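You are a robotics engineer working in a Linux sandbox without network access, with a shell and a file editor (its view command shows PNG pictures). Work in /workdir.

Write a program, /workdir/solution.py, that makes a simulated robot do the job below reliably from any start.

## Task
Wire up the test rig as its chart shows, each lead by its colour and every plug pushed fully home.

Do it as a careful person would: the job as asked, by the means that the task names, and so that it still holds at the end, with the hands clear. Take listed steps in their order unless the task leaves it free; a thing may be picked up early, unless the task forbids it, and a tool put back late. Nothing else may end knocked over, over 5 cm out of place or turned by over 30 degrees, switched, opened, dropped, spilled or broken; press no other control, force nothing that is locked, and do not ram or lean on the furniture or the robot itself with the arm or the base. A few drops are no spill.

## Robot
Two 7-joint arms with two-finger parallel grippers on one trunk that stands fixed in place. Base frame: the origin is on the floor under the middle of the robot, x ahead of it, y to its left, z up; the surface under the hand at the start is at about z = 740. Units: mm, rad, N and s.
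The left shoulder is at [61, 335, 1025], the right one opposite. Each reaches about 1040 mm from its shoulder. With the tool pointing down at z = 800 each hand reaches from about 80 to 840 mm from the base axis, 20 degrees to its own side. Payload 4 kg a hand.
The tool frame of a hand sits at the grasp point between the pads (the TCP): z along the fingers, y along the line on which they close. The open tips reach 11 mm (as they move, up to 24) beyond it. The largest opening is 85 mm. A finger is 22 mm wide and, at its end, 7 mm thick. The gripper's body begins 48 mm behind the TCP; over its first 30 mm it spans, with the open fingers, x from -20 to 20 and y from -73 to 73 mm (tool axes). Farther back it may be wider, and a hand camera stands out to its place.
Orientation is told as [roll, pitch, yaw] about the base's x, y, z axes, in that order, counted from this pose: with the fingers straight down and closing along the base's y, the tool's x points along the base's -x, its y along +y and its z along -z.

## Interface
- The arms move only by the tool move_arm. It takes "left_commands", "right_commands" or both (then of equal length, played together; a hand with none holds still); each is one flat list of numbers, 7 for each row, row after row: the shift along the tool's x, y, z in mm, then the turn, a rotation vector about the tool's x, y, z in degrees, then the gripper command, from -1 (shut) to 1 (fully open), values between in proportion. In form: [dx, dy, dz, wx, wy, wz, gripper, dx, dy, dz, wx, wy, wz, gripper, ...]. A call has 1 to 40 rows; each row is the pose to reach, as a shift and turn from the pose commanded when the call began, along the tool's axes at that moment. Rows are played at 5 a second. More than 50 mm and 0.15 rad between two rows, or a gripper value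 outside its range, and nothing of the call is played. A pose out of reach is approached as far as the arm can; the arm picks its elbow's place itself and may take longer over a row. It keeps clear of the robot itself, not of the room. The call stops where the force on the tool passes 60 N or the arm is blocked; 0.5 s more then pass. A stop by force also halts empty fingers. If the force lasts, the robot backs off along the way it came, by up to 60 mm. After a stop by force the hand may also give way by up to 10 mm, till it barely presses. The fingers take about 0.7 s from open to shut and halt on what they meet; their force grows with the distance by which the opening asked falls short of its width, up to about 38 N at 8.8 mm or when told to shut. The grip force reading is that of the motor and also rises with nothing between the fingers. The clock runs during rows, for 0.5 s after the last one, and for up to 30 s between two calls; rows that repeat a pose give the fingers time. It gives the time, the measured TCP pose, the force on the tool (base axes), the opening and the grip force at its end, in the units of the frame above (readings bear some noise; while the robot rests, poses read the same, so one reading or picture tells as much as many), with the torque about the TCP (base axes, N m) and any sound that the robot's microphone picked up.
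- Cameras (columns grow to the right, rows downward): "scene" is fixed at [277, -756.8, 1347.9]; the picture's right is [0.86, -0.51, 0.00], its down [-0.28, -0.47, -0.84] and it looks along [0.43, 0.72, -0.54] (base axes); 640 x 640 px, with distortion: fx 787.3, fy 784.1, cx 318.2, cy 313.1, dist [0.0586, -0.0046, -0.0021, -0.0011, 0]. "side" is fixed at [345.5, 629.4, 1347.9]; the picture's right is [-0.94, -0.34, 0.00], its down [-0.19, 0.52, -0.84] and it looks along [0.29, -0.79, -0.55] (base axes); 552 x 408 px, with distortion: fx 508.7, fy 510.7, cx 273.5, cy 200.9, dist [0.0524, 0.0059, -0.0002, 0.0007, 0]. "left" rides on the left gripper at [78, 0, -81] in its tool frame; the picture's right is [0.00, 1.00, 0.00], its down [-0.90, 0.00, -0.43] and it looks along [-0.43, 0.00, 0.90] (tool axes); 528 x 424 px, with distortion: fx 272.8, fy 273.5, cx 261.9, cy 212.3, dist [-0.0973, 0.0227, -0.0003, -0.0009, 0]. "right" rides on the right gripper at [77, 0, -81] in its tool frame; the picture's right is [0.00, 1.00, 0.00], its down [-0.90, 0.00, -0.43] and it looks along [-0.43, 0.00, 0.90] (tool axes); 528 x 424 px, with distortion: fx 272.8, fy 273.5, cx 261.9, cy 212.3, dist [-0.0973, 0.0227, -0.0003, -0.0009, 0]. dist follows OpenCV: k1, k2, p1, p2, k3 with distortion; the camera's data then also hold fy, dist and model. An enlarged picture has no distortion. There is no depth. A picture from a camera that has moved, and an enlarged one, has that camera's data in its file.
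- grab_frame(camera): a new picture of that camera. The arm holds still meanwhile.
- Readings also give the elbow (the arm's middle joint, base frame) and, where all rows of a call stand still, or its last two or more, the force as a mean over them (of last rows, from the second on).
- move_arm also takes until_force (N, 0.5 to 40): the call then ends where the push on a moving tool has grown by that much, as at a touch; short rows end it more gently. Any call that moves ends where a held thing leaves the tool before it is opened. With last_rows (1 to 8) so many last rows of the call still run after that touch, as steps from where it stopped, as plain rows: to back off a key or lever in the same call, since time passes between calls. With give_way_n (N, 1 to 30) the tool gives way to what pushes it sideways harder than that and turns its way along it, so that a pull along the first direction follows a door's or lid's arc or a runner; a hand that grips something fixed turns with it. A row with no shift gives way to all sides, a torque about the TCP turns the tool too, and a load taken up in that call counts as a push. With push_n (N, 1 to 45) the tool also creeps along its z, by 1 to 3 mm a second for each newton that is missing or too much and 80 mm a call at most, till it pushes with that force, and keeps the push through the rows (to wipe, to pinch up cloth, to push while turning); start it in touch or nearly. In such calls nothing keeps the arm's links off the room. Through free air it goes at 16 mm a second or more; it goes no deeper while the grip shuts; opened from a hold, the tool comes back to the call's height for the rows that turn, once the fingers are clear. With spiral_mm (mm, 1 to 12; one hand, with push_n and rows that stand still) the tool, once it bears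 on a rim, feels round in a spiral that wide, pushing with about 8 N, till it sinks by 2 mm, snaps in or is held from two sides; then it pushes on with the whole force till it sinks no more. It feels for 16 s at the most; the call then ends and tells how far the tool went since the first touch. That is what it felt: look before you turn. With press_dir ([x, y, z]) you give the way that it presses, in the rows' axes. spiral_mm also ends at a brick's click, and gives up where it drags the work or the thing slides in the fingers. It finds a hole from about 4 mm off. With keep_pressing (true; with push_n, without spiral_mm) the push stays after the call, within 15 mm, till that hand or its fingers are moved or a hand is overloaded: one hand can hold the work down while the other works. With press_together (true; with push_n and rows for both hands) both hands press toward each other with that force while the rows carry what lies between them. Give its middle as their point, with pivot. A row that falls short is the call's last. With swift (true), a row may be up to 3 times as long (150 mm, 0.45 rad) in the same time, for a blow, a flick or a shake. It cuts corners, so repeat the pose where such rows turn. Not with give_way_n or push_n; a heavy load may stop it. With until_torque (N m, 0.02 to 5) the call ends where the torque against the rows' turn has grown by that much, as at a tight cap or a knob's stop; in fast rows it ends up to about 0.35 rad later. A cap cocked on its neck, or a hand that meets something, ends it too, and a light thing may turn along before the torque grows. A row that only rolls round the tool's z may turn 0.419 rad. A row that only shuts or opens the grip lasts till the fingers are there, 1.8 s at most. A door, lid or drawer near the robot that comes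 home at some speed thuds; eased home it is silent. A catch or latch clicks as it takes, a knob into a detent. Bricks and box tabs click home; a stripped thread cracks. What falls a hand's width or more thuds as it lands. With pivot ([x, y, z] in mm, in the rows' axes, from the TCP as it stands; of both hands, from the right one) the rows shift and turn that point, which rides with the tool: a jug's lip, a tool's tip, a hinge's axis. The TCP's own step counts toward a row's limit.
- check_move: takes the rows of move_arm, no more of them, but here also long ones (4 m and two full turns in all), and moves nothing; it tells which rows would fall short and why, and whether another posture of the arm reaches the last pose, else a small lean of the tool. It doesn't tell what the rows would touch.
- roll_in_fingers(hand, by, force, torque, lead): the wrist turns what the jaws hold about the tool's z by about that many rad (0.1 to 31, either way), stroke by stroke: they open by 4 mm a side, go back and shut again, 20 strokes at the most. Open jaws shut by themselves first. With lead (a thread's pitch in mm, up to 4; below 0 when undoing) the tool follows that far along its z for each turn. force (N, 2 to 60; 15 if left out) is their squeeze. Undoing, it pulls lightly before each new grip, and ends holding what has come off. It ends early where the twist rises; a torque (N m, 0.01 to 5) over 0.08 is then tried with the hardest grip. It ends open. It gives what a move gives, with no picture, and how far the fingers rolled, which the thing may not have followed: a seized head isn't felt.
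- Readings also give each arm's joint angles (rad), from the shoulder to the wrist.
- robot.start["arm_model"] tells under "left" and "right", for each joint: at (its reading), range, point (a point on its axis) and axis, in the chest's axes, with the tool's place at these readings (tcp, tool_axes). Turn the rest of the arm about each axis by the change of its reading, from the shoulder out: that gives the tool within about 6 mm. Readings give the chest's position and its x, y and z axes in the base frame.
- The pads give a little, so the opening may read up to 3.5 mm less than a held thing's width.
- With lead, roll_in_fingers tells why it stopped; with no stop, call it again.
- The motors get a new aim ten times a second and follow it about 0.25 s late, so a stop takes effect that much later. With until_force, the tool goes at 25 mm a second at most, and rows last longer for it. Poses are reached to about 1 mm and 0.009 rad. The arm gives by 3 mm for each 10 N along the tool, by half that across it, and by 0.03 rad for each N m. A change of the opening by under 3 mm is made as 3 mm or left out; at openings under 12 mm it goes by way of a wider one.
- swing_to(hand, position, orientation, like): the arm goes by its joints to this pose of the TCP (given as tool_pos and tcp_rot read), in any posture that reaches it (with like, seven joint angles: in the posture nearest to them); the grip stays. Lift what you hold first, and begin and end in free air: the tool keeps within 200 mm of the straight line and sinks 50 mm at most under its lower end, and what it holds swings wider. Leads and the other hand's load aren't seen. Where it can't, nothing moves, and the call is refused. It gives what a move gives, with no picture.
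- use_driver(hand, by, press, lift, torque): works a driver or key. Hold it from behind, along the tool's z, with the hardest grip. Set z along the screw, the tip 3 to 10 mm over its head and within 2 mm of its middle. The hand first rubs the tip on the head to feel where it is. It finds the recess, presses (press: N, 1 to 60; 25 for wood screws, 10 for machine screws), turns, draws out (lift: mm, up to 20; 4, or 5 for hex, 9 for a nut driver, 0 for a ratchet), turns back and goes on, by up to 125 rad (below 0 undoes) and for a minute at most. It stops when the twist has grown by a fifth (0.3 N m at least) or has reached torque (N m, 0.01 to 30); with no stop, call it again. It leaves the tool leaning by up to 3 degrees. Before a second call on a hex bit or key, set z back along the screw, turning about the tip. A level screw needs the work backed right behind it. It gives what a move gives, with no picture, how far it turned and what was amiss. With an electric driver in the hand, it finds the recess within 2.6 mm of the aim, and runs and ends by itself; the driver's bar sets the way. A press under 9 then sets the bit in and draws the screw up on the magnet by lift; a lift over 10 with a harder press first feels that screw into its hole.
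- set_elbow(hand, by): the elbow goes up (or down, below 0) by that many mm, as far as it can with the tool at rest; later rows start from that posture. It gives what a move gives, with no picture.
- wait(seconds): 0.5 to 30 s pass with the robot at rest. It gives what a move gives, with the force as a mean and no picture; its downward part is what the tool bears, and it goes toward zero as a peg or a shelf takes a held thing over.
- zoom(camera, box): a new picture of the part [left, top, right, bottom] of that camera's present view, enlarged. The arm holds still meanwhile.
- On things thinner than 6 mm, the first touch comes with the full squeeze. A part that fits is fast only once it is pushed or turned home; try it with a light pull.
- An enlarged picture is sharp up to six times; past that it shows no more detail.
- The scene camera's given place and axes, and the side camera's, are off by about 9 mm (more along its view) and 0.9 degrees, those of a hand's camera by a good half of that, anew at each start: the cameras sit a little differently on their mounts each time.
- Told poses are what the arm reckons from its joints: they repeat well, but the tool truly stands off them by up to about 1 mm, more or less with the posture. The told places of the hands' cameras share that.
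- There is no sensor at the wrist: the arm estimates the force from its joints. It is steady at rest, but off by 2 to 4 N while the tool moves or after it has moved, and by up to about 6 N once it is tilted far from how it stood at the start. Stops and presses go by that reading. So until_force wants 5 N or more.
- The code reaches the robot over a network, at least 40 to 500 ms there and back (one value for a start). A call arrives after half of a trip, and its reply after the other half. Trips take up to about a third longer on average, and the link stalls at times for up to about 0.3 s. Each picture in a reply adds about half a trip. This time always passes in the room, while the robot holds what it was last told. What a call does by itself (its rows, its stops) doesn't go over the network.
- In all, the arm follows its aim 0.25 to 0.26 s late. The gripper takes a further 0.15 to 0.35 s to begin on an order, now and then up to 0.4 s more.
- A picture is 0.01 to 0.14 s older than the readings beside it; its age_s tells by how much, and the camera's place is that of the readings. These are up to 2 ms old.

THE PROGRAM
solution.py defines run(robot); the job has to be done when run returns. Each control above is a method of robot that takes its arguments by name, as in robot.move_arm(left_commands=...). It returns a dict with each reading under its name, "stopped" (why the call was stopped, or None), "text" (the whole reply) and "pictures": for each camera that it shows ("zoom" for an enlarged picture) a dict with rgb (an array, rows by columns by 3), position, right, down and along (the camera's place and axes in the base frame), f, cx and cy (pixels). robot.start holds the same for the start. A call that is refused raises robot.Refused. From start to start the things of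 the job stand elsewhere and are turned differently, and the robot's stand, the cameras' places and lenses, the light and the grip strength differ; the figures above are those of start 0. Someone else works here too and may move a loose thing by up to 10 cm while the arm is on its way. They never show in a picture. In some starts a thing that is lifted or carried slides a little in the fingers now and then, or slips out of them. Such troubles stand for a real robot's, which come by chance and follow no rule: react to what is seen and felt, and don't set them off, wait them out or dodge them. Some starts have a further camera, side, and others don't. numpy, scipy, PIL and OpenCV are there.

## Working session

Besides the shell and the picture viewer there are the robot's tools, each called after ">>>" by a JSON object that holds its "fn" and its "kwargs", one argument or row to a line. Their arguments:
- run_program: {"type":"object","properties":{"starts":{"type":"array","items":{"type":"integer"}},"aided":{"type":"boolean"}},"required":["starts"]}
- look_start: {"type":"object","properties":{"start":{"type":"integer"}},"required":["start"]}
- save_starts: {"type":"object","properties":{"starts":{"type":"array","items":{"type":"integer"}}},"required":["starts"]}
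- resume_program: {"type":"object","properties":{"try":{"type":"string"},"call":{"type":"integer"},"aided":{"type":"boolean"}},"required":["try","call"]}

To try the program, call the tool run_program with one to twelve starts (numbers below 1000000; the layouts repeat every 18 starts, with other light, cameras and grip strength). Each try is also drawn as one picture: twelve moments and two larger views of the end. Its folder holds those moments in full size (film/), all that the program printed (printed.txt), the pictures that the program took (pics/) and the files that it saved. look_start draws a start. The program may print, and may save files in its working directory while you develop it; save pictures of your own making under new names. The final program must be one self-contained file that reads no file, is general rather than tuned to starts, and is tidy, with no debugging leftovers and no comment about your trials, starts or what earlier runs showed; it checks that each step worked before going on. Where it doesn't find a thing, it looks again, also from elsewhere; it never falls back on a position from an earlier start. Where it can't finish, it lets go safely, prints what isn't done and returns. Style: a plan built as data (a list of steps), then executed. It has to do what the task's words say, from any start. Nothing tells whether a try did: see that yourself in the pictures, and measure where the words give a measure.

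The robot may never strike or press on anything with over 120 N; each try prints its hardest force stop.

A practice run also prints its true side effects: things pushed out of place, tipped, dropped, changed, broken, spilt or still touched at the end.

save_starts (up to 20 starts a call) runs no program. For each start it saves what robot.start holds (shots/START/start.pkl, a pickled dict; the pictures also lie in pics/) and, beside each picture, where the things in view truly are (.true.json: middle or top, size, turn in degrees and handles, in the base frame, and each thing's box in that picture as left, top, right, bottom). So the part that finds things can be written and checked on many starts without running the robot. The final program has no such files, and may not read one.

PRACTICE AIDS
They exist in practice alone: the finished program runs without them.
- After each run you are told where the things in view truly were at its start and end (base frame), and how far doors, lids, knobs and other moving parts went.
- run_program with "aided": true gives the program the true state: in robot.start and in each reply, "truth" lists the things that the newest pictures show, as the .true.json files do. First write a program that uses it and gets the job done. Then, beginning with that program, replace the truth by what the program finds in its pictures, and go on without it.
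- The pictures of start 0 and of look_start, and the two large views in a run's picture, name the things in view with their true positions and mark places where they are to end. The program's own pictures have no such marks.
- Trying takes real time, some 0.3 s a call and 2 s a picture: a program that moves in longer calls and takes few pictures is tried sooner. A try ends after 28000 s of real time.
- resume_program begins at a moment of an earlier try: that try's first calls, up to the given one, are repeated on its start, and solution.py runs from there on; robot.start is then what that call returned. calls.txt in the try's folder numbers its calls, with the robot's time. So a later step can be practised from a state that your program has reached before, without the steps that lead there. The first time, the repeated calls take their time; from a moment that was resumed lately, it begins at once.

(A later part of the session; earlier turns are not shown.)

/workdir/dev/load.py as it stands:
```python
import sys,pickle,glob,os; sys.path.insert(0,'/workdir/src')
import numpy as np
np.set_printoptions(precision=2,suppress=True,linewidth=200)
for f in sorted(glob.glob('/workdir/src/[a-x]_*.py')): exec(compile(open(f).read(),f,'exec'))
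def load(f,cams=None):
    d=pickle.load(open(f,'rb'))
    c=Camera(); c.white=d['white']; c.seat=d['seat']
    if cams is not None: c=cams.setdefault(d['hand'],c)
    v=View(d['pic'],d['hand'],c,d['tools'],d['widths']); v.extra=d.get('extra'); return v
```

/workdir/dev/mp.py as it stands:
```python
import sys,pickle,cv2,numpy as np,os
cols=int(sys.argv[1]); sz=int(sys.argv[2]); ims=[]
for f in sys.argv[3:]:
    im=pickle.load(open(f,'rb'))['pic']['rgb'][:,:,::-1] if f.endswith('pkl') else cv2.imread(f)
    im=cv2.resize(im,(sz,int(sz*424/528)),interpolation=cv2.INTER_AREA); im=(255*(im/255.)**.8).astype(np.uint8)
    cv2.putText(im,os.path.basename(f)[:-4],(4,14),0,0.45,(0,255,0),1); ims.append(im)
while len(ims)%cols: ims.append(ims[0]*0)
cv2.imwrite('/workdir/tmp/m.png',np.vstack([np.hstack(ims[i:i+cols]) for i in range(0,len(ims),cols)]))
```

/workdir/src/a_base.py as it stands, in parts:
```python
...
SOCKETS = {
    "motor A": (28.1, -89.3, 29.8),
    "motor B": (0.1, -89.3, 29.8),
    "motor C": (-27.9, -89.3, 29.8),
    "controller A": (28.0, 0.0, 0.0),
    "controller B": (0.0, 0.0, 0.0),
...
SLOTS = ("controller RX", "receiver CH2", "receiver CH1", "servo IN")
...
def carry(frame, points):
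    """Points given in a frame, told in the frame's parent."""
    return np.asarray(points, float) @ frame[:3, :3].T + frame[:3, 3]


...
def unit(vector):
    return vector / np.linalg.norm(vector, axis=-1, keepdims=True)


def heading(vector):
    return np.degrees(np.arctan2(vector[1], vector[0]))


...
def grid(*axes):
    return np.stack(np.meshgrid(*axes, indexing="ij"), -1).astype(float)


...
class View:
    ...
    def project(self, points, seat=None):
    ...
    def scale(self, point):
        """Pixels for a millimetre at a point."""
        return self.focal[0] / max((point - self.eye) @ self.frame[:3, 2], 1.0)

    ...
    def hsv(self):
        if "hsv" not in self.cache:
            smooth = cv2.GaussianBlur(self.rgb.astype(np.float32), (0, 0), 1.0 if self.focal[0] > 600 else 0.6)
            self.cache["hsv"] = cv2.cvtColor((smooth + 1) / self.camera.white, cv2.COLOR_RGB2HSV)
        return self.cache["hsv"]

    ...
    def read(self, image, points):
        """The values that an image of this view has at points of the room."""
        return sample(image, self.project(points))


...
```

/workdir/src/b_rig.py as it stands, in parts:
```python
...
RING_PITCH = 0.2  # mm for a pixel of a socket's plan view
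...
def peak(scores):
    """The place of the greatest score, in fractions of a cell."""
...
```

View /workdir/tmp/m.png

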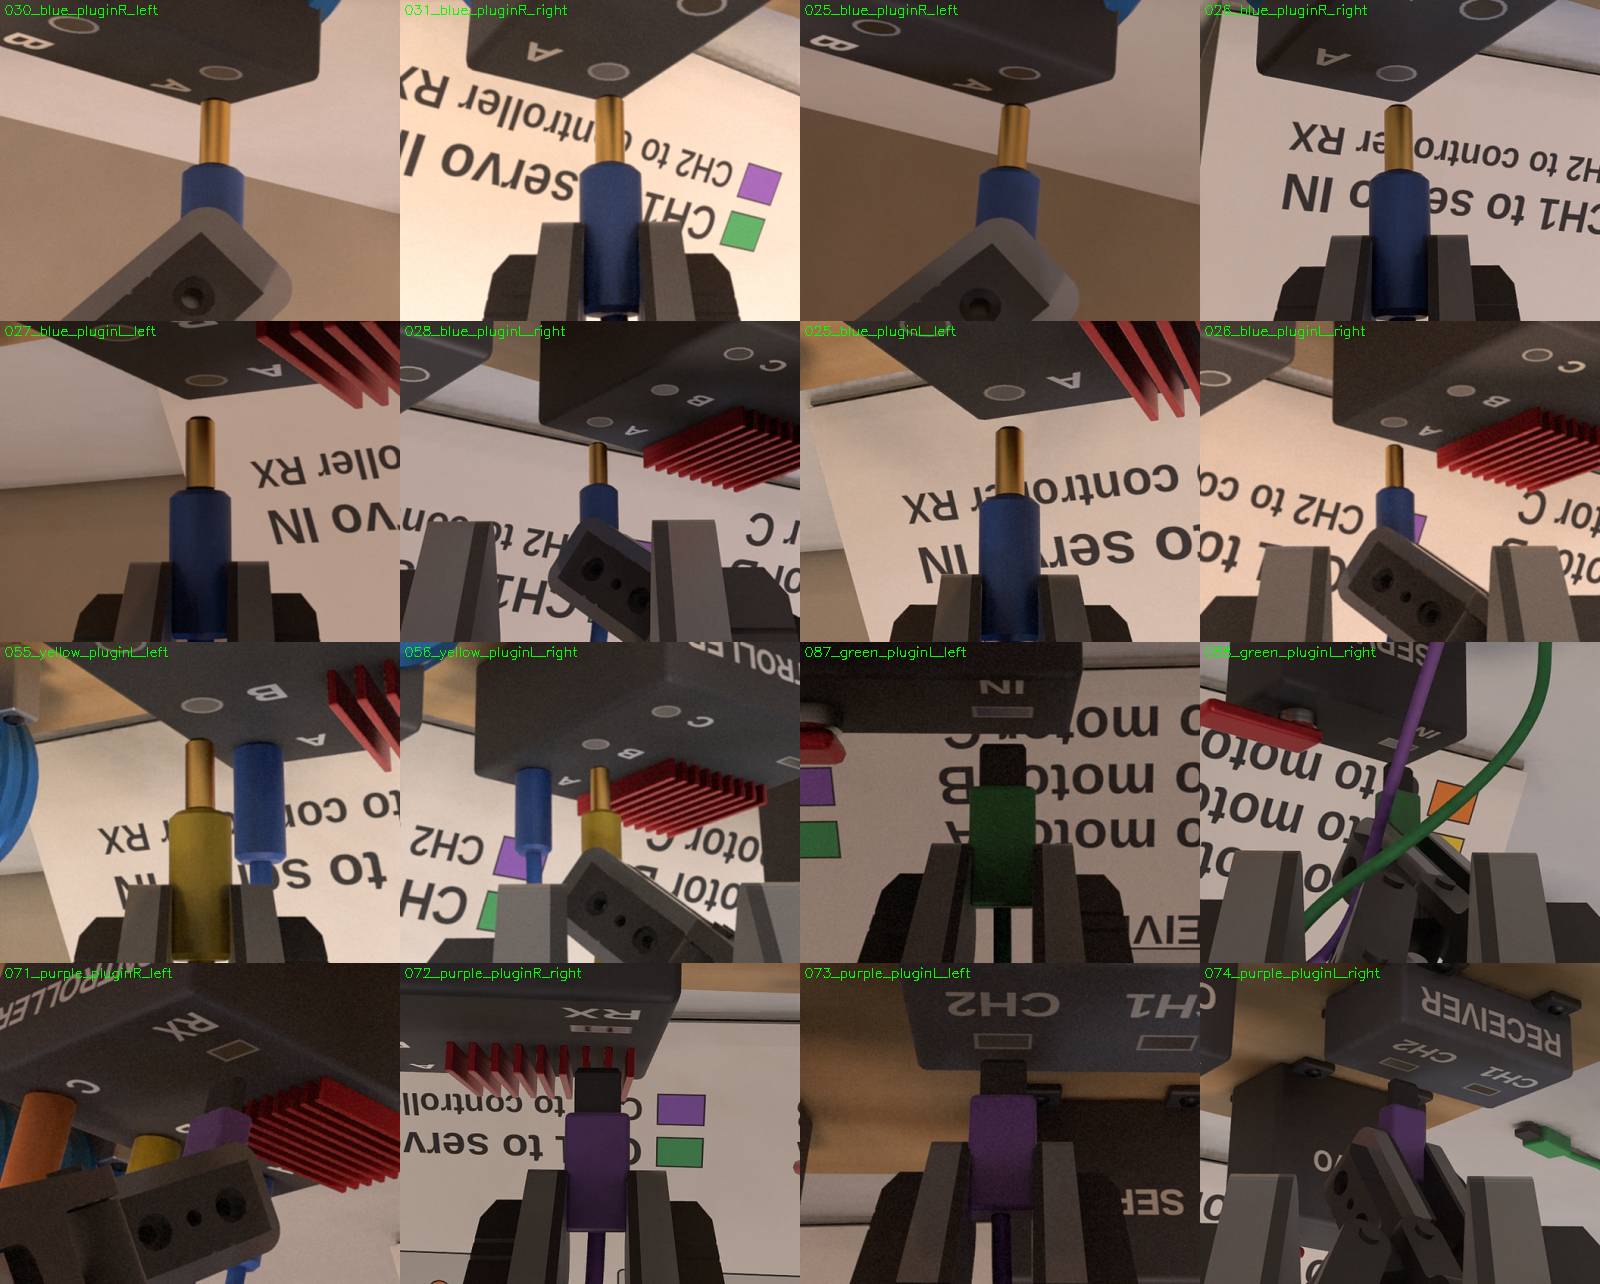

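```bash
cd /workdir/dev && cat > t_ring2.py <<'E'
from load import *
def tmpl(slot, fill, w=0.4):
    x, y = np.moveaxis(grid(*[np.arange(-32, 33) * RING_PITCH] * 2), -1, 0)
    outside = np.maximum(np.abs(x) - 2.3, np.abs(y) - 5.0) if slot else np.hypot(x, y) - 3.4
    rim = np.exp(-0.5 * (outside / w) ** 2)
    t = rim + fill * (1-rim) * (outside < 0)
    return t[10:-10].astype(np.float32) if slot else t[6:-6, 6:-6].astype(np.float32)
ims=[]
for f in sorted(glob.glob('/workdir/runs/013_*/*_plugin*.pkl')):
    v=load(f); hand='left' if 'pluginL' in f else 'right'; name=v.extra['sockets'][hand]; rig=v.extra['rig']; reach=3.0
    out=[]
    for fill in (-0.25,0.25,0.7):
        t=tmpl(name in SLOTS,fill)
        spans = [(np.arange(n + 2 * round(reach / RING_PITCH)) - (n - 1) / 2) * RING_PITCH - reach for n in t.shape]
        plane = carry(rig, grid(*spans, [0])[:, :, 0] + SOCKETS[name])
        patch = v.read(np.sqrt(v.hsv()[..., 2]), plane)
        m=cv2.matchTemplate(patch,t,cv2.TM_CCOEFF_NORMED); off=peak(m)*RING_PITCH-reach
        p=carry(rig,SOCKETS[name]); d=(v.project(p+[*off,0])-v.project(p))/v.scale(p)
        out.append('%.2f %s'%(m.max(),d.round(1)))
    el=np.degrees(np.arcsin(unit(v.eye-p)[2]))
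    print(f[18:-4].ljust(36),name.ljust(14),'el %2.0f'%el,' | '.join(out))
E
python3 t_ring2.py | cut -c1-130
```

```text
start0/023_blue_pluginR_left         motor A        el 22 0.66 [0.5 0.4] | 0.95 [0.5 0.4] | 0.94 [0.5 0.4]
start0/024_blue_pluginR_right        motor A        el 25 0.35 [-0.4  0. ] | 0.81 [-0.4 -0. ] | 0.97 [-0.4  0. ]
start0/025_blue_pluginL_left         controller A   el 22 0.76 [0.5 0.3] | 0.97 [0.5 0.3] | 0.89 [0.5 0.3]
start0/026_blue_pluginL_right        controller A   el 22 0.35 [-0.1 -0.5] | 0.80 [-0.1 -0.5] | 0.97 [-0.  -0.5]
start0/037_yellow_pluginR_left       motor B        el 23 0.68 [0.9 0.8] | 0.95 [0.9 0.8] | 0.92 [0.9 0.8]
start0/038_yellow_pluginR_right      motor B        el 24 0.37 [-0.4  0. ] | 0.82 [-0.3  0. ] | 0.97 [-0.3  0. ]
start0/039_yellow_pluginL_left       controller B   el 23 0.72 [0.8 0.2] | 0.96 [0.8 0.2] | 0.91 [0.8 0.2]
start0/040_yellow_pluginL_right      controller B   el 22 0.28 [ 0.1 -0.5] | 0.77 [ 0.1 -0.5] | 0.96 [ 0.1 -0.5]
start0/051_orange_pluginR_left       motor C        el 23 0.64 [0.6 0.2] | 0.94 [0.6 0.2] | 0.94 [0.6 0.2]
start0/052_orange_pluginR_right      motor C        el 25 0.57 [-0.5  0.2] | 0.91 [-0.5  0.2] | 0.96 [-0.5  0.2]
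start0/053_orange_pluginL_left       controller C   el 23 0.79 [1.  0.4] | 0.98 [1.  0.4] | 0.87 [1.  0.4]
start0/054_orange_pluginL_right      controller C   el 22 0.47 [ 0.  -0.5] | 0.86 [-0.  -0.5] | 0.96 [-0.  -0.5]
start0/071_purple_pluginR_left       controller RX  el 26 0.73 [0.3 0.3] | 0.96 [0.3 0.3] | 0.90 [0.2 0.3]
start0/072_purple_pluginR_right      controller RX  el 12 0.22 [-0.7 -0.2] | 0.66 [-0.7 -0.2] | 0.87 [-0.7 -0.2]
start0/073_purple_pluginL_left       receiver CH2   el 32 0.77 [-0.2 -0.1] | 0.95 [-0.2 -0.1] | 0.86 [-0.2 -0.1]
start0/074_purple_pluginL_right      receiver CH2   el 22 0.70 [ 0.1 -0.7] | 0.91 [ 0.  -0.7] | 0.85 [-0.  -0.7]
start0/085_green_pluginR_left        receiver CH1   el 20 0.78 [ 0.1 -0.1] | 0.94 [ 0.1 -0.1] | 0.83 [ 0.1 -0.1]
start0/086_green_pluginR_right       receiver CH1   el 13 0.75 [-1.  -0.3] | 0.44 [-1.1 -0.3] | 0.27 [-2.9  0.5]
start0/087_green_pluginL_left        servo IN       el 20 0.43 [-0.3 -0.1] | 0.82 [-0.2 -0.1] | 0.96 [-0.2 -0.1]
start0/088_green_pluginL_right       servo IN       el 22 0.18 [-3.5  0.4] | 0.40 [-0.1 -0.6] | 0.57 [-0.2 -0.6]
start0/089_green_pluginL_left        servo IN       el 20 0.42 [ 0.1 -0.2] | 0.82 [ 0.1 -0.2] | 0.96 [ 0.1 -0.2]
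start0/090_green_pluginL_right       servo IN       el 32 0.83 [-0.4 -0.7] | 0.98 [-0.4 -0.7] | 0.85 [-0.4 -0.7]
start1/024_blue_pluginR_left         motor A        el 19 0.53 [1.2 0.9] | 0.90 [1.2 0.9] | 0.97 [1.2 0.9]
start1/025_blue_pluginR_right        motor A        el 25 0.52 [0.4 0.3] | 0.90 [0.5 0.3] | 0.98 [0.5 0.3]
start1/030_blue_pluginR_left         motor A        el 19 0.55 [1.2 1. ] | 0.91 [1.2 1. ] | 0.97 [1.2 1. ]
start1/031_blue_pluginR_right        motor A        el 26 0.52 [0.3 0.5] | 0.90 [0.3 0.5] | 0.98 [0.4 0.5]
start1/036_blue_pluginR_left         motor A        el 19 0.53 [1.1 0.9] | 0.90 [1.1 0.9] | 0.97 [1.1 0.9]
start1/037_blue_pluginR_right        motor A        el 25 0.52 [0.4 0.2] | 0.90 [0.4 0.2] | 0.98 [0.5 0.2]
start1/042_blue_pluginR_left         motor A        el 19 0.53 [0.9 0.5] | 0.90 [0.9 0.5] | 0.97 [0.9 0.5]
start1/043_blue_pluginR_right        motor A        el 26 0.52 [0.2 0.4] | 0.90 [0.2 0.4] | 0.98 [0.3 0.4]
start1/048_blue_pluginR_left         motor A        el 19 0.53 [1.4 0.9] | 0.90 [1.4 0.9] | 0.97 [1.3 0.9]
start1/049_blue_pluginR_right        motor A        el 25 0.52 [0.2 0.2] | 0.90 [0.2 0.2] | 0.98 [0.2 0.2]
start14/023_blue_pluginR_left        motor A        el 22 0.71 [0.6 0.3] | 0.95 [0.6 0.3] | 0.90 [0.6 0.3]
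start14/024_blue_pluginR_right       motor A        el 23 0.48 [-0.5 -0.2] | 0.87 [-0.5 -0.2] | 0.96 [-0.5 -0.2]
start14/025_blue_pluginL_left        controller A   el 21 0.47 [1.2 0.4] | 0.88 [1.2 0.4] | 0.98 [1.2 0.4]
start14/026_blue_pluginL_right       controller A   el 22 0.30 [-0.6 -0.6] | 0.77 [-0.6 -0.6] | 0.96 [-0.6 -0.6]
start14/027_blue_pluginL_left        controller A   el 21 0.48 [1.2 0.1] | 0.88 [1.2 0.1] | 0.98 [1.2 0.1]
start14/028_blue_pluginL_right       controller A   el 22 0.61 [-0.4 -0.5] | 0.91 [-0.4 -0.5] | 0.92 [-0.4 -0.5]
start14/039_yellow_pluginR_left      motor B        el 22 0.70 [0.7 0.3] | 0.94 [0.7 0.3] | 0.90 [0.7 0.3]
start14/040_yellow_pluginR_right     motor B        el 26 0.45 [-0.5 -0.4] | 0.85 [-0.5 -0.4] | 0.95 [-0.5 -0.4]
start14/041_yellow_pluginL_left      controller B   el 22 0.46 [1.2 0.2] | 0.87 [1.2 0.2] | 0.98 [1.2 0.2]
start14/042_yellow_pluginL_right     controller B   el 22 0.58 [-0.6 -0.5] | 0.89 [-0.6 -0.5] | 0.91 [-0.6 -0.5]
start14/043_yellow_pluginL_left      controller B   el 21 0.35 [1.2 0.3] | 0.81 [1.2 0.3] | 0.98 [1.2 0.3]
start14/044_yellow_pluginL_right     controller B   el 32 0.58 [-0.5 -0.9] | 0.87 [-0.5 -0.9] | 0.89 [-0.5 -0.9]
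start14/045_yellow_pluginL_left      controller B   el 21 0.39 [1.2 0.3] | 0.84 [1.2 0.3] | 0.98 [1.2 0.3]
start14/046_yellow_pluginL_right     controller B   el 32 0.42 [-0.1 -0.4] | 0.66 [-0.1 -0.4] | 0.69 [-0.1 -0.5]
start14/047_yellow_pluginL_left      controller B   el 21 0.38 [1.  0.2] | 0.83 [1.  0.3] | 0.98 [1.  0.3]
start14/048_yellow_pluginL_right     controller B   el 32 0.67 [-0.5 -0.6] | 0.91 [-0.5 -0.6] | 0.87 [-0.5 -0.6]
start14/059_orange_pluginR_left      motor C        el 22 0.72 [ 0.6 -0. ] | 0.95 [ 0.6 -0. ] | 0.89 [ 0.6 -0. ]
start14/060_orange_pluginR_right     motor C        el 25 0.59 [-0.7 -0.2] | 0.91 [-0.6 -0.2] | 0.94 [-0.6 -0.2]
start14/061_orange_pluginL_left      controller C   el 22 0.49 [1.  0.4] | 0.89 [1.  0.5] | 0.98 [1.  0.5]
start14/062_orange_pluginL_right     controller C   el 22 0.60 [-0.5 -0.1] | 0.89 [-0.5 -0.1] | 0.90 [-0.5 -0.1]
start14/063_orange_pluginL_left      controller C   el 21 0.37 [1.1 0.1] | 0.82 [1.1 0.1] | 0.98 [1.1 0.2]
start14/064_orange_pluginL_right     controller C   el 32 0.60 [-0.2 -0.4] | 0.87 [-0.1 -0.4] | 0.86 [-0.1 -0.4]
start14/065_orange_pluginL_left      controller C   el 21 0.39 [0.9 0.3] | 0.84 [0.9 0.3] | 0.98 [0.9 0.3]
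start14/066_orange_pluginL_right     controller C   el 32 0.45 [-0.4 -0.6] | 0.71 [-0.4 -0.6] | 0.74 [-0.5 -0.7]
start14/067_orange_pluginL_left      controller C   el 21 0.40 [1.  0.2] | 0.84 [1.1 0.2] | 0.98 [1.1 0.2]
start14/068_orange_pluginL_right     controller C   el 32 0.72 [-0.3 -0.4] | 0.91 [-0.3 -0.4] | 0.82 [-0.3 -0.4]
start2/025_blue_pluginR_left         motor A        el 18 0.72 [0.7 0.5] | 0.94 [0.7 0.5] | 0.88 [0.7 0.5]
start2/026_blue_pluginR_right        motor A        el 24 0.56 [-0.4  0.3] | 0.87 [-0.4  0.3] | 0.90 [-0.3  0.3]
start2/027_blue_pluginL_left         controller A   el 16 0.53 [0.7 0.2] | 0.88 [0.7 0.2] | 0.94 [0.7 0.2]
start2/028_blue_pluginL_right        controller A   el 22 0.33 [ 0.8 -0.8] | 0.77 [ 0.8 -0.8] | 0.93 [ 0.9 -0.8]
start2/029_blue_pluginL_left         controller A   el 16 0.52 [0.7 0.2] | 0.88 [0.7 0.2] | 0.94 [0.7 0.2]
start2/030_blue_pluginL_right        controller A   el 22 0.21 [ 0.2 -0.9] | 0.71 [ 0.2 -0.9] | 0.93 [ 0.2 -0.9]
start2/031_blue_pluginL_left         controller A   el 16 0.55 [0.7 0.1] | 0.89 [0.7 0.1] | 0.94 [0.7 0.1]
start2/032_blue_pluginL_right        controller A   el 22 0.35 [ 1.  -1.1] | 0.79 [ 1.  -1.1] | 0.94 [ 1.  -1.1]
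start2/033_blue_pluginL_left         controller A   el 15 0.48 [0.8 0.3] | 0.86 [0.8 0.2] | 0.95 [0.8 0.3]
start2/034_blue_pluginL_right        controller A   el 32 0.36 [ 0.6 -0.7] | 0.79 [ 0.6 -0.7] | 0.93 [ 0.6 -0.7]
start2/035_blue_pluginL_left         controller A   el 16 0.52 [ 0.7 -0. ] | 0.88 [0.7 0. ] | 0.94 [0.7 0. ]
start2/036_blue_pluginL_right        controller A   el 32 0.54 [ 0.1 -0.9] | 0.82 [ 0.1 -0.8] | 0.84 [ 0.1 -0.8]
start3/023_blue_pluginR_left         motor A        el 22 0.71 [1.  0.7] | 0.95 [1.  0.7] | 0.91 [1.  0.7]
start3/024_blue_pluginR_right        motor A        el 24 0.37 [-0.5  0.7] | 0.82 [-0.5  0.7] | 0.97 [-0.4  0.7]
start3/025_blue_pluginL_left         controller A   el 23 0.48 [1.1 0.8] | 0.88 [1.1 0.8] | 0.98 [1.1 0.8]
start3/026_blue_pluginL_right        controller A   el 22 0.33 [ 0.2 -1.1] | 0.79 [ 0.2 -1.1] | 0.96 [ 0.2 -1.1]
start3/027_blue_pluginL_left         controller A   el 22 0.47 [0.7 1.1] | 0.88 [0.7 1.1] | 0.99 [0.7 1.1]
start3/028_blue_pluginL_right        controller A   el 22 0.26 [ 0.  -1.1] | 0.75 [ 0.1 -1.2] | 0.95 [ 0.1 -1.2]
start3/029_blue_pluginL_left         controller A   el 22 0.45 [0.8 1.1] | 0.87 [0.8 1. ] | 0.99 [0.8 1. ]
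start3/030_blue_pluginL_right        controller A   el 22 0.25 [ 0.1 -1.3] | 0.73 [ 0.1 -1.2] | 0.94 [ 0.1 -1.2]
start3/031_blue_pluginL_left         controller A   el 22 0.42 [1.1 1. ] | 0.85 [1.1 1. ] | 0.98 [1.  0.9]
start3/032_blue_pluginL_right        controller A   el 32 0.37 [ 0.3 -0.8] | 0.82 [ 0.3 -0.9] | 0.97 [ 0.3 -0.9]
start3/033_blue_pluginL_left         controller A   el 22 0.45 [1.2 0.7] | 0.87 [1.1 0.8] | 0.98 [1.1 0.8]
start3/034_blue_pluginL_right        controller A   el 32 0.59 [ 0.  -0.9] | 0.91 [ 0.  -0.9] | 0.94 [ 0.  -0.9]
start4/024_blue_pluginR_left         motor A        el 20 0.62 [ 0.2 -0. ] | 0.93 [ 0.2 -0. ] | 0.95 [ 0.2 -0. ]
start4/025_blue_pluginR_right        motor A        el 24 0.41 [-0.5 -0. ] | 0.84 [-0.4 -0. ] | 0.98 [-0.4 -0. ]
start4/026_blue_pluginL_left         controller A   el 19 0.33 [0.6 0.1] | 0.80 [0.6 0.1] | 0.98 [0.6 0.1]
start4/027_blue_pluginL_right        controller A   el 22 0.44 [ 0.3 -0.2] | 0.85 [ 0.3 -0.2] | 0.96 [ 0.3 -0.2]
start4/028_blue_pluginL_left         controller A   el 18 0.32 [0.7 0.2] | 0.79 [0.7 0.2] | 0.97 [0.6 0.2]
start4/029_blue_pluginL_right        controller A   el 21 0.37 [-0.  -0.5] | 0.81 [-0.  -0.5] | 0.97 [-0.  -0.5]
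start4/030_blue_pluginL_left         controller A   el 18 0.30 [0.7 0.1] | 0.78 [0.7 0.1] | 0.97 [0.7 0.1]
start4/031_blue_pluginL_right        controller A   el 21 0.29 [ 0.3 -0.3] | 0.77 [ 0.3 -0.3] | 0.96 [ 0.3 -0.3]
start4/032_blue_pluginL_left         controller A   el 18 0.27 [0.6 0.3] | 0.76 [0.6 0.3] | 0.96 [0.6 0.3]
start4/033_blue_pluginL_right        controller A   el 31 0.40 [ 0.3 -0.3] | 0.84 [ 0.3 -0.3] | 0.98 [ 0.3 -0.3]
start4/034_blue_pluginL_left         controller A   el 18 0.31 [0.7 0.1] | 0.79 [0.7 0.1] | 0.97 [0.7 0.1]
start4/035_blue_pluginL_right        controller A   el 31 0.69 [ 0.  -0.3] | 0.95 [ 0.  -0.3] | 0.92 [-0.  -0.3]
start4/047_yellow_pluginR_left       motor B        el 22 0.57 [0.2 0.1] | 0.91 [0.2 0.1] | 0.96 [0.2 0.1]
start4/048_yellow_pluginR_right      motor B        el 23 0.45 [-0.5  0. ] | 0.86 [-0.5  0. ] | 0.97 [-0.5  0. ]
start4/053_yellow_pluginR_left       motor B        el 22 0.62 [0.4 0.3] | 0.94 [0.4 0.3] | 0.95 [0.4 0.3]
start4/054_yellow_pluginR_right      motor B        el 24 0.51 [-0.4 -0.1] | 0.89 [-0.4 -0.1] | 0.97 [-0.3 -0.1]
start4/055_yellow_pluginL_left       controller B   el 22 0.45 [0.6 0.2] | 0.87 [0.7 0.2] | 0.98 [0.7 0.2]
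start4/056_yellow_pluginL_right      controller B   el 21 0.32 [ 0.1 -0.1] | 0.79 [ 0.1 -0.1] | 0.97 [ 0.1 -0.2]
start4/057_yellow_pluginL_left       controller B   el 21 0.47 [0.5 0. ] | 0.88 [0.5 0. ] | 0.98 [0.5 0.1]
start4/058_yellow_pluginL_right      controller B   el 21 0.33 [ 0.  -0.4] | 0.79 [ 0.  -0.4] | 0.96 [-0.  -0.4]
start4/059_yellow_pluginL_left       controller B   el 21 0.39 [0.6 0. ] | 0.83 [0.5 0. ] | 0.98 [0.5 0.1]
start4/060_yellow_pluginL_right      controller B   el 21 0.34 [ 0.4 -0.3] | 0.80 [ 0.4 -0.3] | 0.97 [ 0.4 -0.3]
start4/061_yellow_pluginL_left       controller B   el 21 0.35 [0.8 0.1] | 0.81 [0.8 0.1] | 0.98 [0.8 0.1]
start4/062_yellow_pluginL_right      controller B   el 31 0.39 [ 0.2 -0.3] | 0.82 [ 0.2 -0.3] | 0.96 [ 0.2 -0.3]
```

```bash
cd /workdir && python3 dev/mp.py 4 400 runs/013_start14/07[6-9]_*.pkl runs/013_start14/08[0-4]_*.pkl runs/013_start14/09[1-2]_*.pkl runs/013_start0/059_*.pkl runs/013_start0/06[0136]_*.pkl; grep -v "tip \[" runs/013_start14/printed.txt | sed 's/np.float64//g' | cut -c1-260 | grep -A22 "pick_up purple"; grep -v "tip \[" runs/013_start0/printed.txt | sed 's/np.float64//g' | cut -c1-260 | grep -A16 "pick_up green"
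```

```text
[310 s c269 p68] pick_up purple [] w 16.8 16.8
    line 282 grips [(0, 30), (5, 30), (5, 45)]
    cord shift [0. 1. 0.] at [426.9 101.8 742. ]
      ! c275 ["stopped in row 10 (left hand): the force on the tool changed by as much as was asked; the commanded pose now lies on the row's line, as far along as the tool got"]
    grip left 0 -> 0.5 corner [417.5 115.2 740.3]
    margins [(((0.42), 4), 1270), (((0.44), 7), 1370)]
[326 s c278 p70] take_first purple [] w 0.0 26.0
    p71 plugs [(array([-10. ,  -6.2,  -5.9]), 'tilt', array([-5.3,  2.5, 56.7]), 'yaw 5', 'err', array([-2. , -0.3,  1.6])), (array([ -5.7, -17. ,   2.8]), 'tilt', array([-4.9,  4.3, 56.6]), 'yaw 1', 'err', array([-1.9, -1.1,  1.3]))] true 
    p72 plugs [(array([-2.8, 10.7, -8.7]), 'tilt', array([-5.4,  1.7, 56.7]), 'yaw 8', 'err', array([-0.8, -0.6,  1.6])), (array([ 1.6, -0.4,  0. ]), 'tilt', array([-5.8,  4.6, 56.5]), 'yaw 3', 'err', array([-0.4, -1.4,  1.3]))] true 
    grip right 0 -> 10.8 corner [568.1 -15.9 999.2]
    grip left 26.0 -> 26.0 corner [ 549.5   12.4 1114.2]
    margins [(((0.19), 7), 1303), (((0.42), 4), 1399)]
[339 s c287 p72] take_second purple [] w 26.0 10.8
    p73 plugs [(array([ 67.8, -21.5,   4.4]), 'tilt', array([ 3.9, -0.1, 56.9]), 'yaw -9', 'err', array([14.8, -0.7, -4.2]))] true 
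    p74 plugs [] true [array([-14. ,  -2.6,   2.1]), array([-65.7,  -8.4, 152.1])]
setback: the purple plug has left the view
[347 s c292 p74] take_stock purple [] w 26.0 10.8
    margins [(((0.53), 4), 1368), (((0.76), 6), 1353)]
[347 s c292 p74] take_second purple [] w 26.0 10.8
    p75 plugs [] true [array([ 52.7, -22.9,   2.5]), array([  2.6, -18.8, 156.5])]
    p76 plugs [] true [array([ 52.7, -22.9,   2.5]), array([  2.6, -18.8, 156.5])]
    p77 plugs [(array([ 65.3, -22.7,  -2.4]), 'tilt', array([ 4.1,  0.2, 56.9]), 'yaw 2', 'err', array([13. ,  0.2, -4.9]))] true 
    gap 6.9
[372 s c322 p74] pick_up green [] w 17.9 17.9
    line 277 grips [(0, -16), (5, -16), (5, -3)]
    cord shift [0.5 0.  0. ] at [719.7 266.3 742. ]
      ! c328 ["stopped in row 9 (left hand): the force on the tool changed by as much as was asked; the commanded pose now lies on the row's line, as far along as the tool got"]
    grip left 0 -> 0.8 corner [723.3 280.5 740. ]
    margins [(((0.3), 7), 1224), (((0.4), 7), 1378)]
[387 s c331 p76] take_first green [] w 0.8 25.9
    p77 plugs [(array([ 4.6, -3.8,  0.1]), 'tilt', array([-5.9,  0. , 56.7]), 'yaw 1', 'err', array([-0.2, -0.9, -0.4])), (array([ 0.6, 29.5, -1.1]), 'tilt', array([-4.1,  0.2, 56.9]), 'yaw 7', 'err', array([-0.5, -0.9,  0.4]))] true 
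    p78 plugs [(array([-0. ,  0.1,  0.1]), 'tilt', array([-6.3,  0. , 56.6]), 'yaw 2', 'err', array([ 0.5, -0.1, -0.4]))] true 
    grip right 0 -> 10.9 corner [564.2  -1.2 996.1]
    grip left 26.0 -> 25.9 corner [ 550.3   10.8 1114.3]
    margins [(((0.14), 7), 1315), (((0.42), 4), 1405)]
[400 s c340 p78] take_second green [] w 25.9 10.9
    p79 plugs [(array([  1. ,   8.1, -19.7]), 'tilt', array([-0.6,  6.5, 56.6]), 'yaw -7', 'err', array([-0.9,  0.4,  0.8]))] true 
    p80 plugs [(array([ 3. , -1.1, -1.5]), 'tilt', array([-2.6,  7.5, 56.4]), 'yaw -3', 'err', array([-0.3, -0.3,  0.3]))] true 
    grip left 0 -> 11.2 corner [564.7   7.4 885.4]
    margins [(((0.38), 4), 1362), (((0.75), 7), 1358)]
```

View /workdir/tmp/m.png

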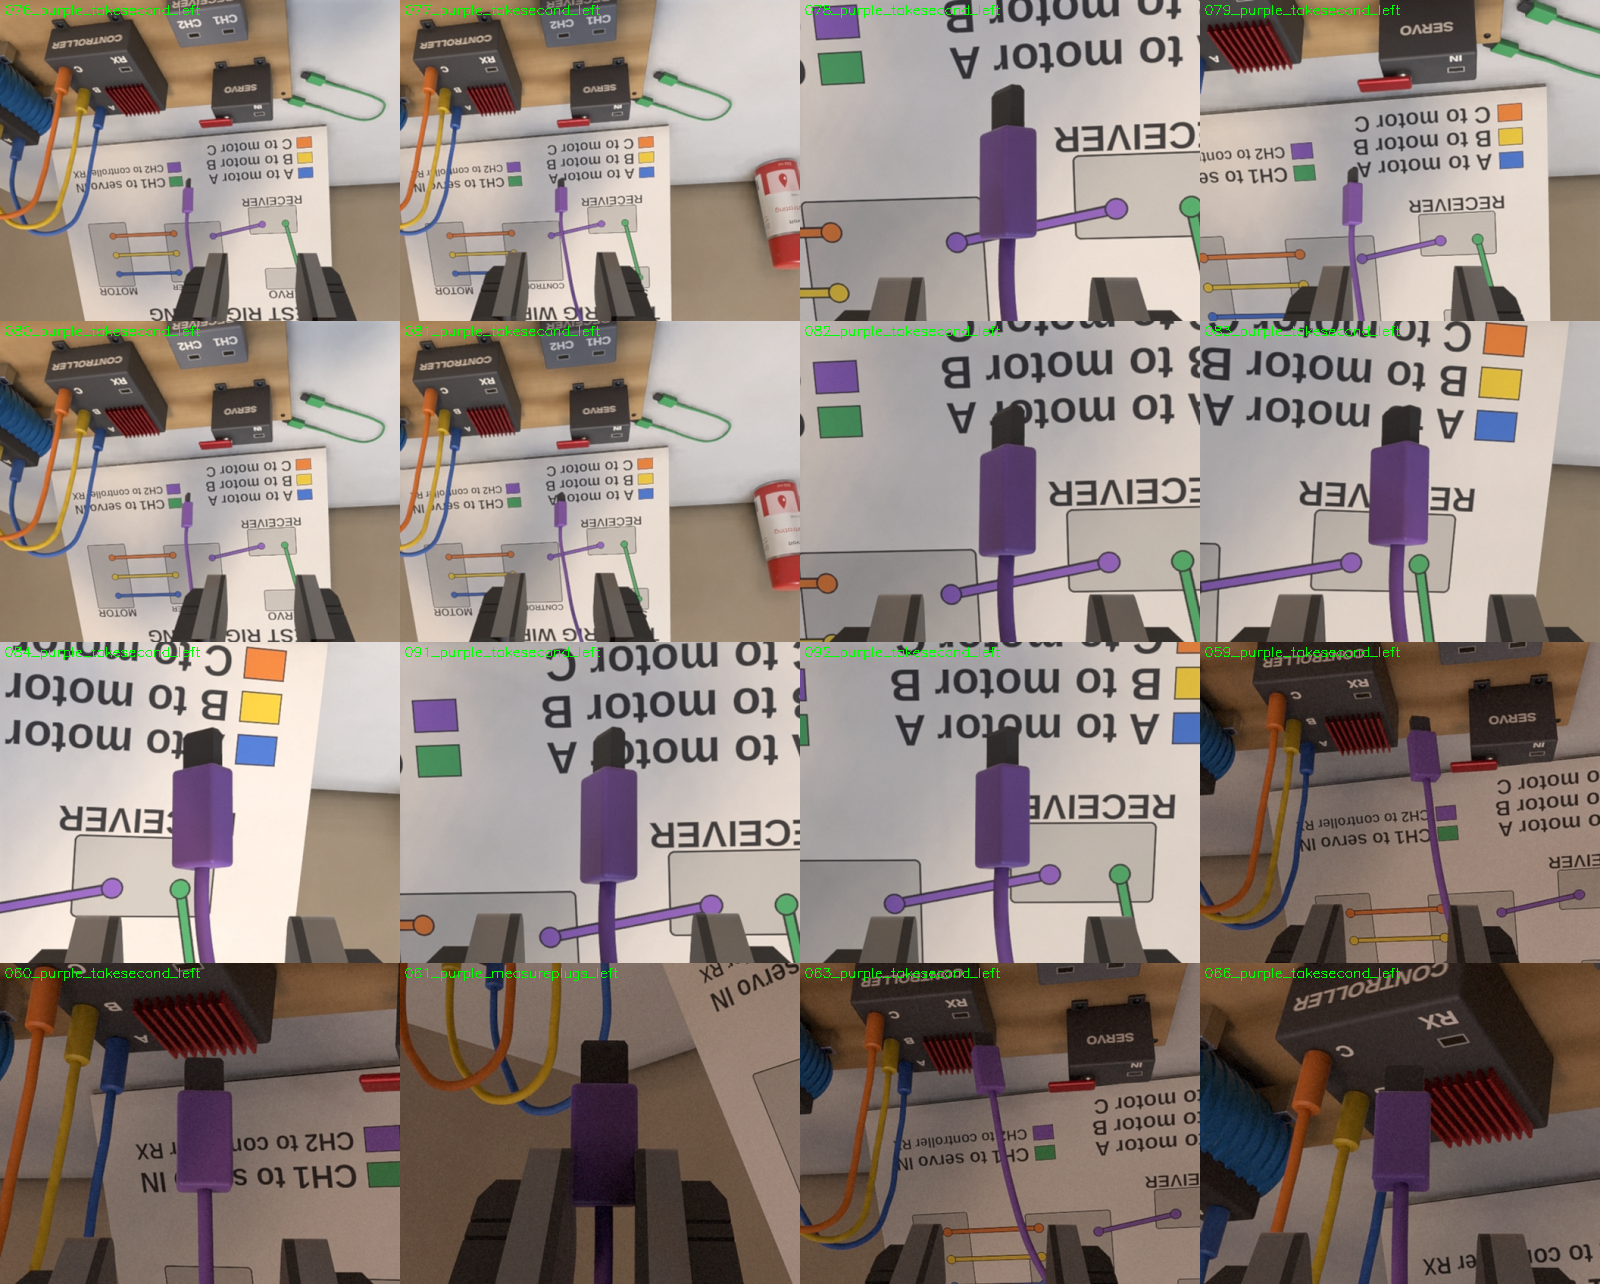

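View /workdir/runs/013_start14/film.png

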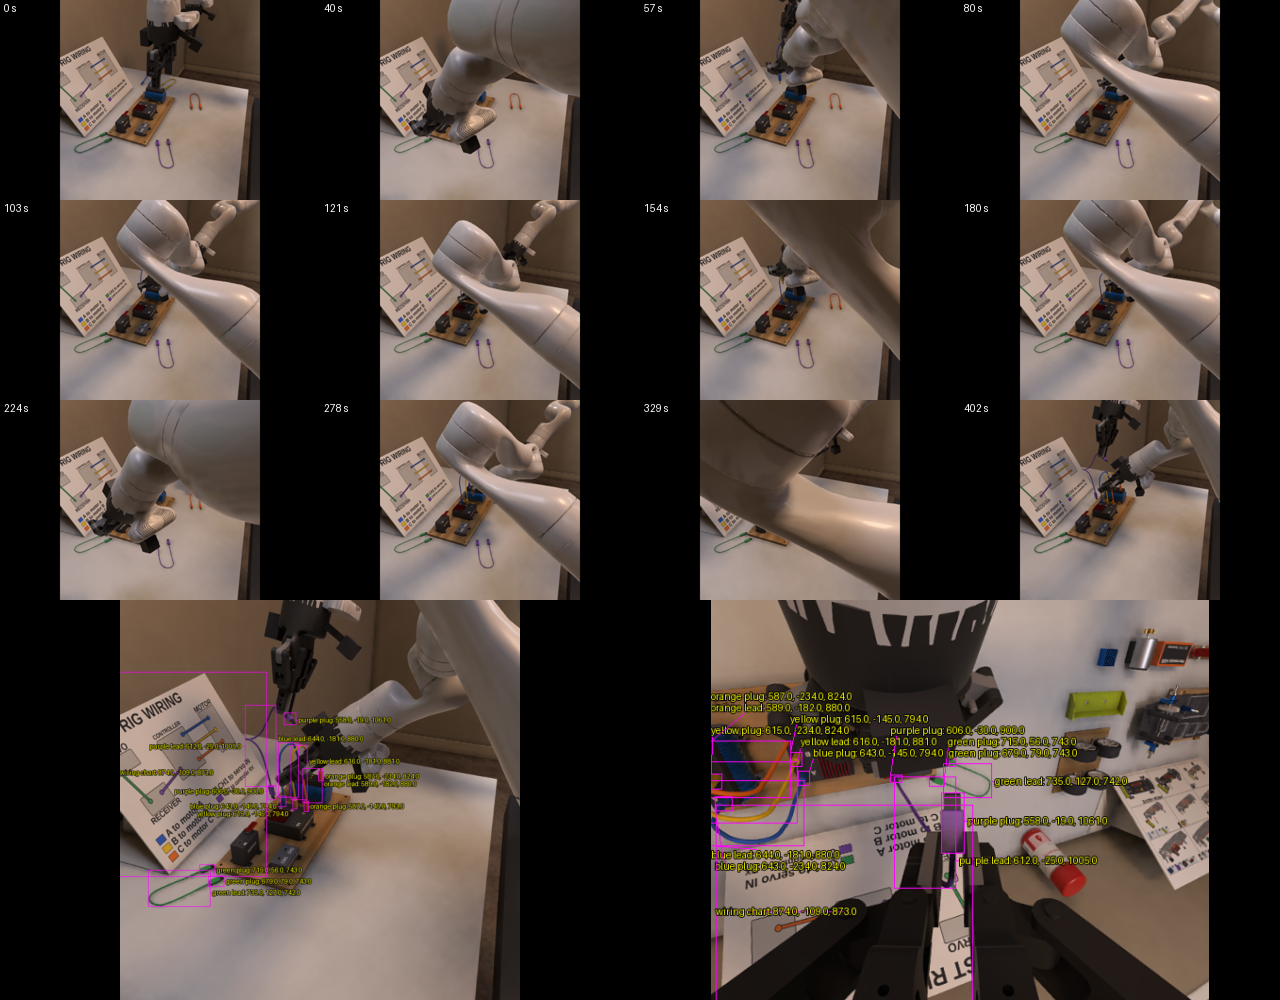

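```bash
cd /workdir/dev && python3 - <<'E'
from load import *
for f in sorted(glob.glob('/workdir/runs/013_start14/0[789]*purple_take*.pkl')+glob.glob('/workdir/runs/013_start0/*[ne]_take*.pkl')):
    v=load(f)
    if v.extra['colour'] in ('purple','green'): print(f[18:-4], [(t[0],t[1],t[2]) for t in v.extra['truth']], 'yaw', round(heading(-v.tools[v.hand][:3,0])))
E
```

```text
start0/057_purple_takefirst_right [(array([546.,  14., 992.]), -36.0, 2), (array([572.,  -5., 998.]), -36.0, 1)] yaw 45
start0/058_purple_takefirst_right [(array([546.,  14., 992.]), -35.0, 2), (array([572.,  -5., 998.]), -36.0, 1)] yaw 54
start0/059_purple_takesecond_left [(array([562.,   8., 882.]), -115.0, 7), (array([ 557.,  -20., 1064.]), -90.0, 50)] yaw -8
start0/060_purple_takesecond_left [(array([562.,   8., 882.]), -115.0, 7), (array([ 557.,  -20., 1064.]), -90.0, 50)] yaw -14
start0/063_purple_takesecond_left [(array([566.,  -7., 874.]), -117.0, 10), (array([ 559.,  -19., 1063.]), -90.0, 50)] yaw -8
start0/064_purple_takesecond_left [(array([568.,  -3., 874.]), -117.0, 8), (array([ 559.,  -19., 1063.]), -90.0, 50)] yaw -13
start0/065_purple_takesecond_left [(array([568.,  -3., 874.]), -117.0, 8), (array([ 559.,  -19., 1063.]), -90.0, 50)] yaw -17
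start0/066_purple_takesecond_left [(array([568.,  -3., 874.]), -117.0, 8), (array([ 559.,  -19., 1063.]), -90.0, 50)] yaw -22
start0/077_green_takefirst_right [(array([539.,  22., 994.]), -37.0, 2), (array([565.,   1., 996.]), -41.0, 2)] yaw 45
start0/078_green_takefirst_right [(array([539.,  21., 994.]), -38.0, 2), (array([565.,   0., 996.]), -41.0, 1)] yaw 47
start0/079_green_takesecond_left [(array([563.,   8., 885.]), -110.0, 8), (array([ 560.,  -20., 1063.]), -90.0, 50)] yaw -8
start0/080_green_takesecond_left [(array([565.,   7., 884.]), -110.0, 8), (array([ 560.,  -20., 1063.]), -90.0, 50)] yaw -9
start14/071_purple_takefirst_right [(array([558., -10., 988.]), -35.0, 2), (array([568., -14., 997.]), -39.0, 4)] yaw 45
start14/072_purple_takefirst_right [(array([558., -10., 988.]), -35.0, 2), (array([568., -14., 997.]), -38.0, 4)] yaw 53
start14/073_purple_takesecond_left [(array([610., -28., 914.]), -32.0, 10), (array([ 559.,  -19., 1062.]), -90.0, 54)] yaw -8
start14/074_purple_takesecond_left [(array([610., -29., 912.]), -32.0, 9), (array([ 559.,  -19., 1062.]), -90.0, 54)] yaw -17
start14/075_purple_takesecond_left [(array([609., -30., 908.]), -32.0, 9), (array([ 560.,  -19., 1062.]), -90.0, 54)] yaw -8
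start14/076_purple_takesecond_left [(array([609., -30., 908.]), -32.0, 9), (array([ 560.,  -19., 1062.]), -90.0, 54)] yaw -8
start14/077_purple_takesecond_left [(array([609., -30., 908.]), -32.0, 9), (array([ 560.,  -19., 1062.]), -90.0, 54)] yaw -8
start14/078_purple_takesecond_left [(array([609., -30., 908.]), -32.0, 9), (array([ 560.,  -19., 1062.]), -90.0, 54)] yaw -6
start14/079_purple_takesecond_left [(array([606., -30., 903.]), -32.0, 9), (array([ 560.,  -19., 1062.]), -90.0, 54)] yaw -8
start14/080_purple_takesecond_left [(array([606., -30., 903.]), -32.0, 9), (array([ 560.,  -19., 1062.]), -90.0, 54)] yaw -8
start14/081_purple_takesecond_left [(array([606., -30., 903.]), -32.0, 9), (array([ 560.,  -19., 1062.]), -90.0, 54)] yaw -8
start14/082_purple_takesecond_left [(array([606., -30., 903.]), -32.0, 9), (array([ 560.,  -19., 1062.]), -90.0, 54)] yaw -5
start14/083_purple_takesecond_left [(array([606., -30., 903.]), -32.0, 9), (array([ 560.,  -19., 1062.]), -90.0, 54)] yaw 11
start14/084_purple_takesecond_left [(array([606., -30., 903.]), -32.0, 9), (array([ 560.,  -19., 1062.]), -90.0, 54)] yaw 14
start14/085_purple_takesecond_left [(array([606., -30., 901.]), -31.0, 9), (array([ 559.,  -19., 1062.]), -90.0, 56)] yaw -8
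start14/086_purple_takesecond_left [(array([606., -30., 900.]), -29.0, 8), (array([ 559.,  -19., 1062.]), -90.0, 56)] yaw -8
start14/087_purple_takesecond_left [(array([606., -30., 900.]), -29.0, 8), (array([ 559.,  -19., 1062.]), -90.0, 56)] yaw -8
start14/088_purple_takesecond_left [(array([606., -30., 900.]), -29.0, 8), (array([ 558.,  -19., 1062.]), -90.0, 56)] yaw -8
start14/089_purple_takesecond_left [(array([606., -30., 900.]), -29.0, 8), (array([ 558.,  -19., 1062.]), -90.0, 56)] yaw -8
start14/090_purple_takesecond_left [(array([606., -30., 900.]), -29.0, 8), (array([ 558.,  -19., 1061.]), -90.0, 56)] yaw -8
start14/091_purple_takesecond_left [(array([606., -30., 900.]), -29.0, 8), (array([ 559.,  -19., 1062.]), -90.0, 56)] yaw -4
start14/092_purple_takesecond_left [(array([606., -30., 900.]), -29.0, 8), (array([ 558.,  -19., 1061.]), -90.0, 56)] yaw 1
```

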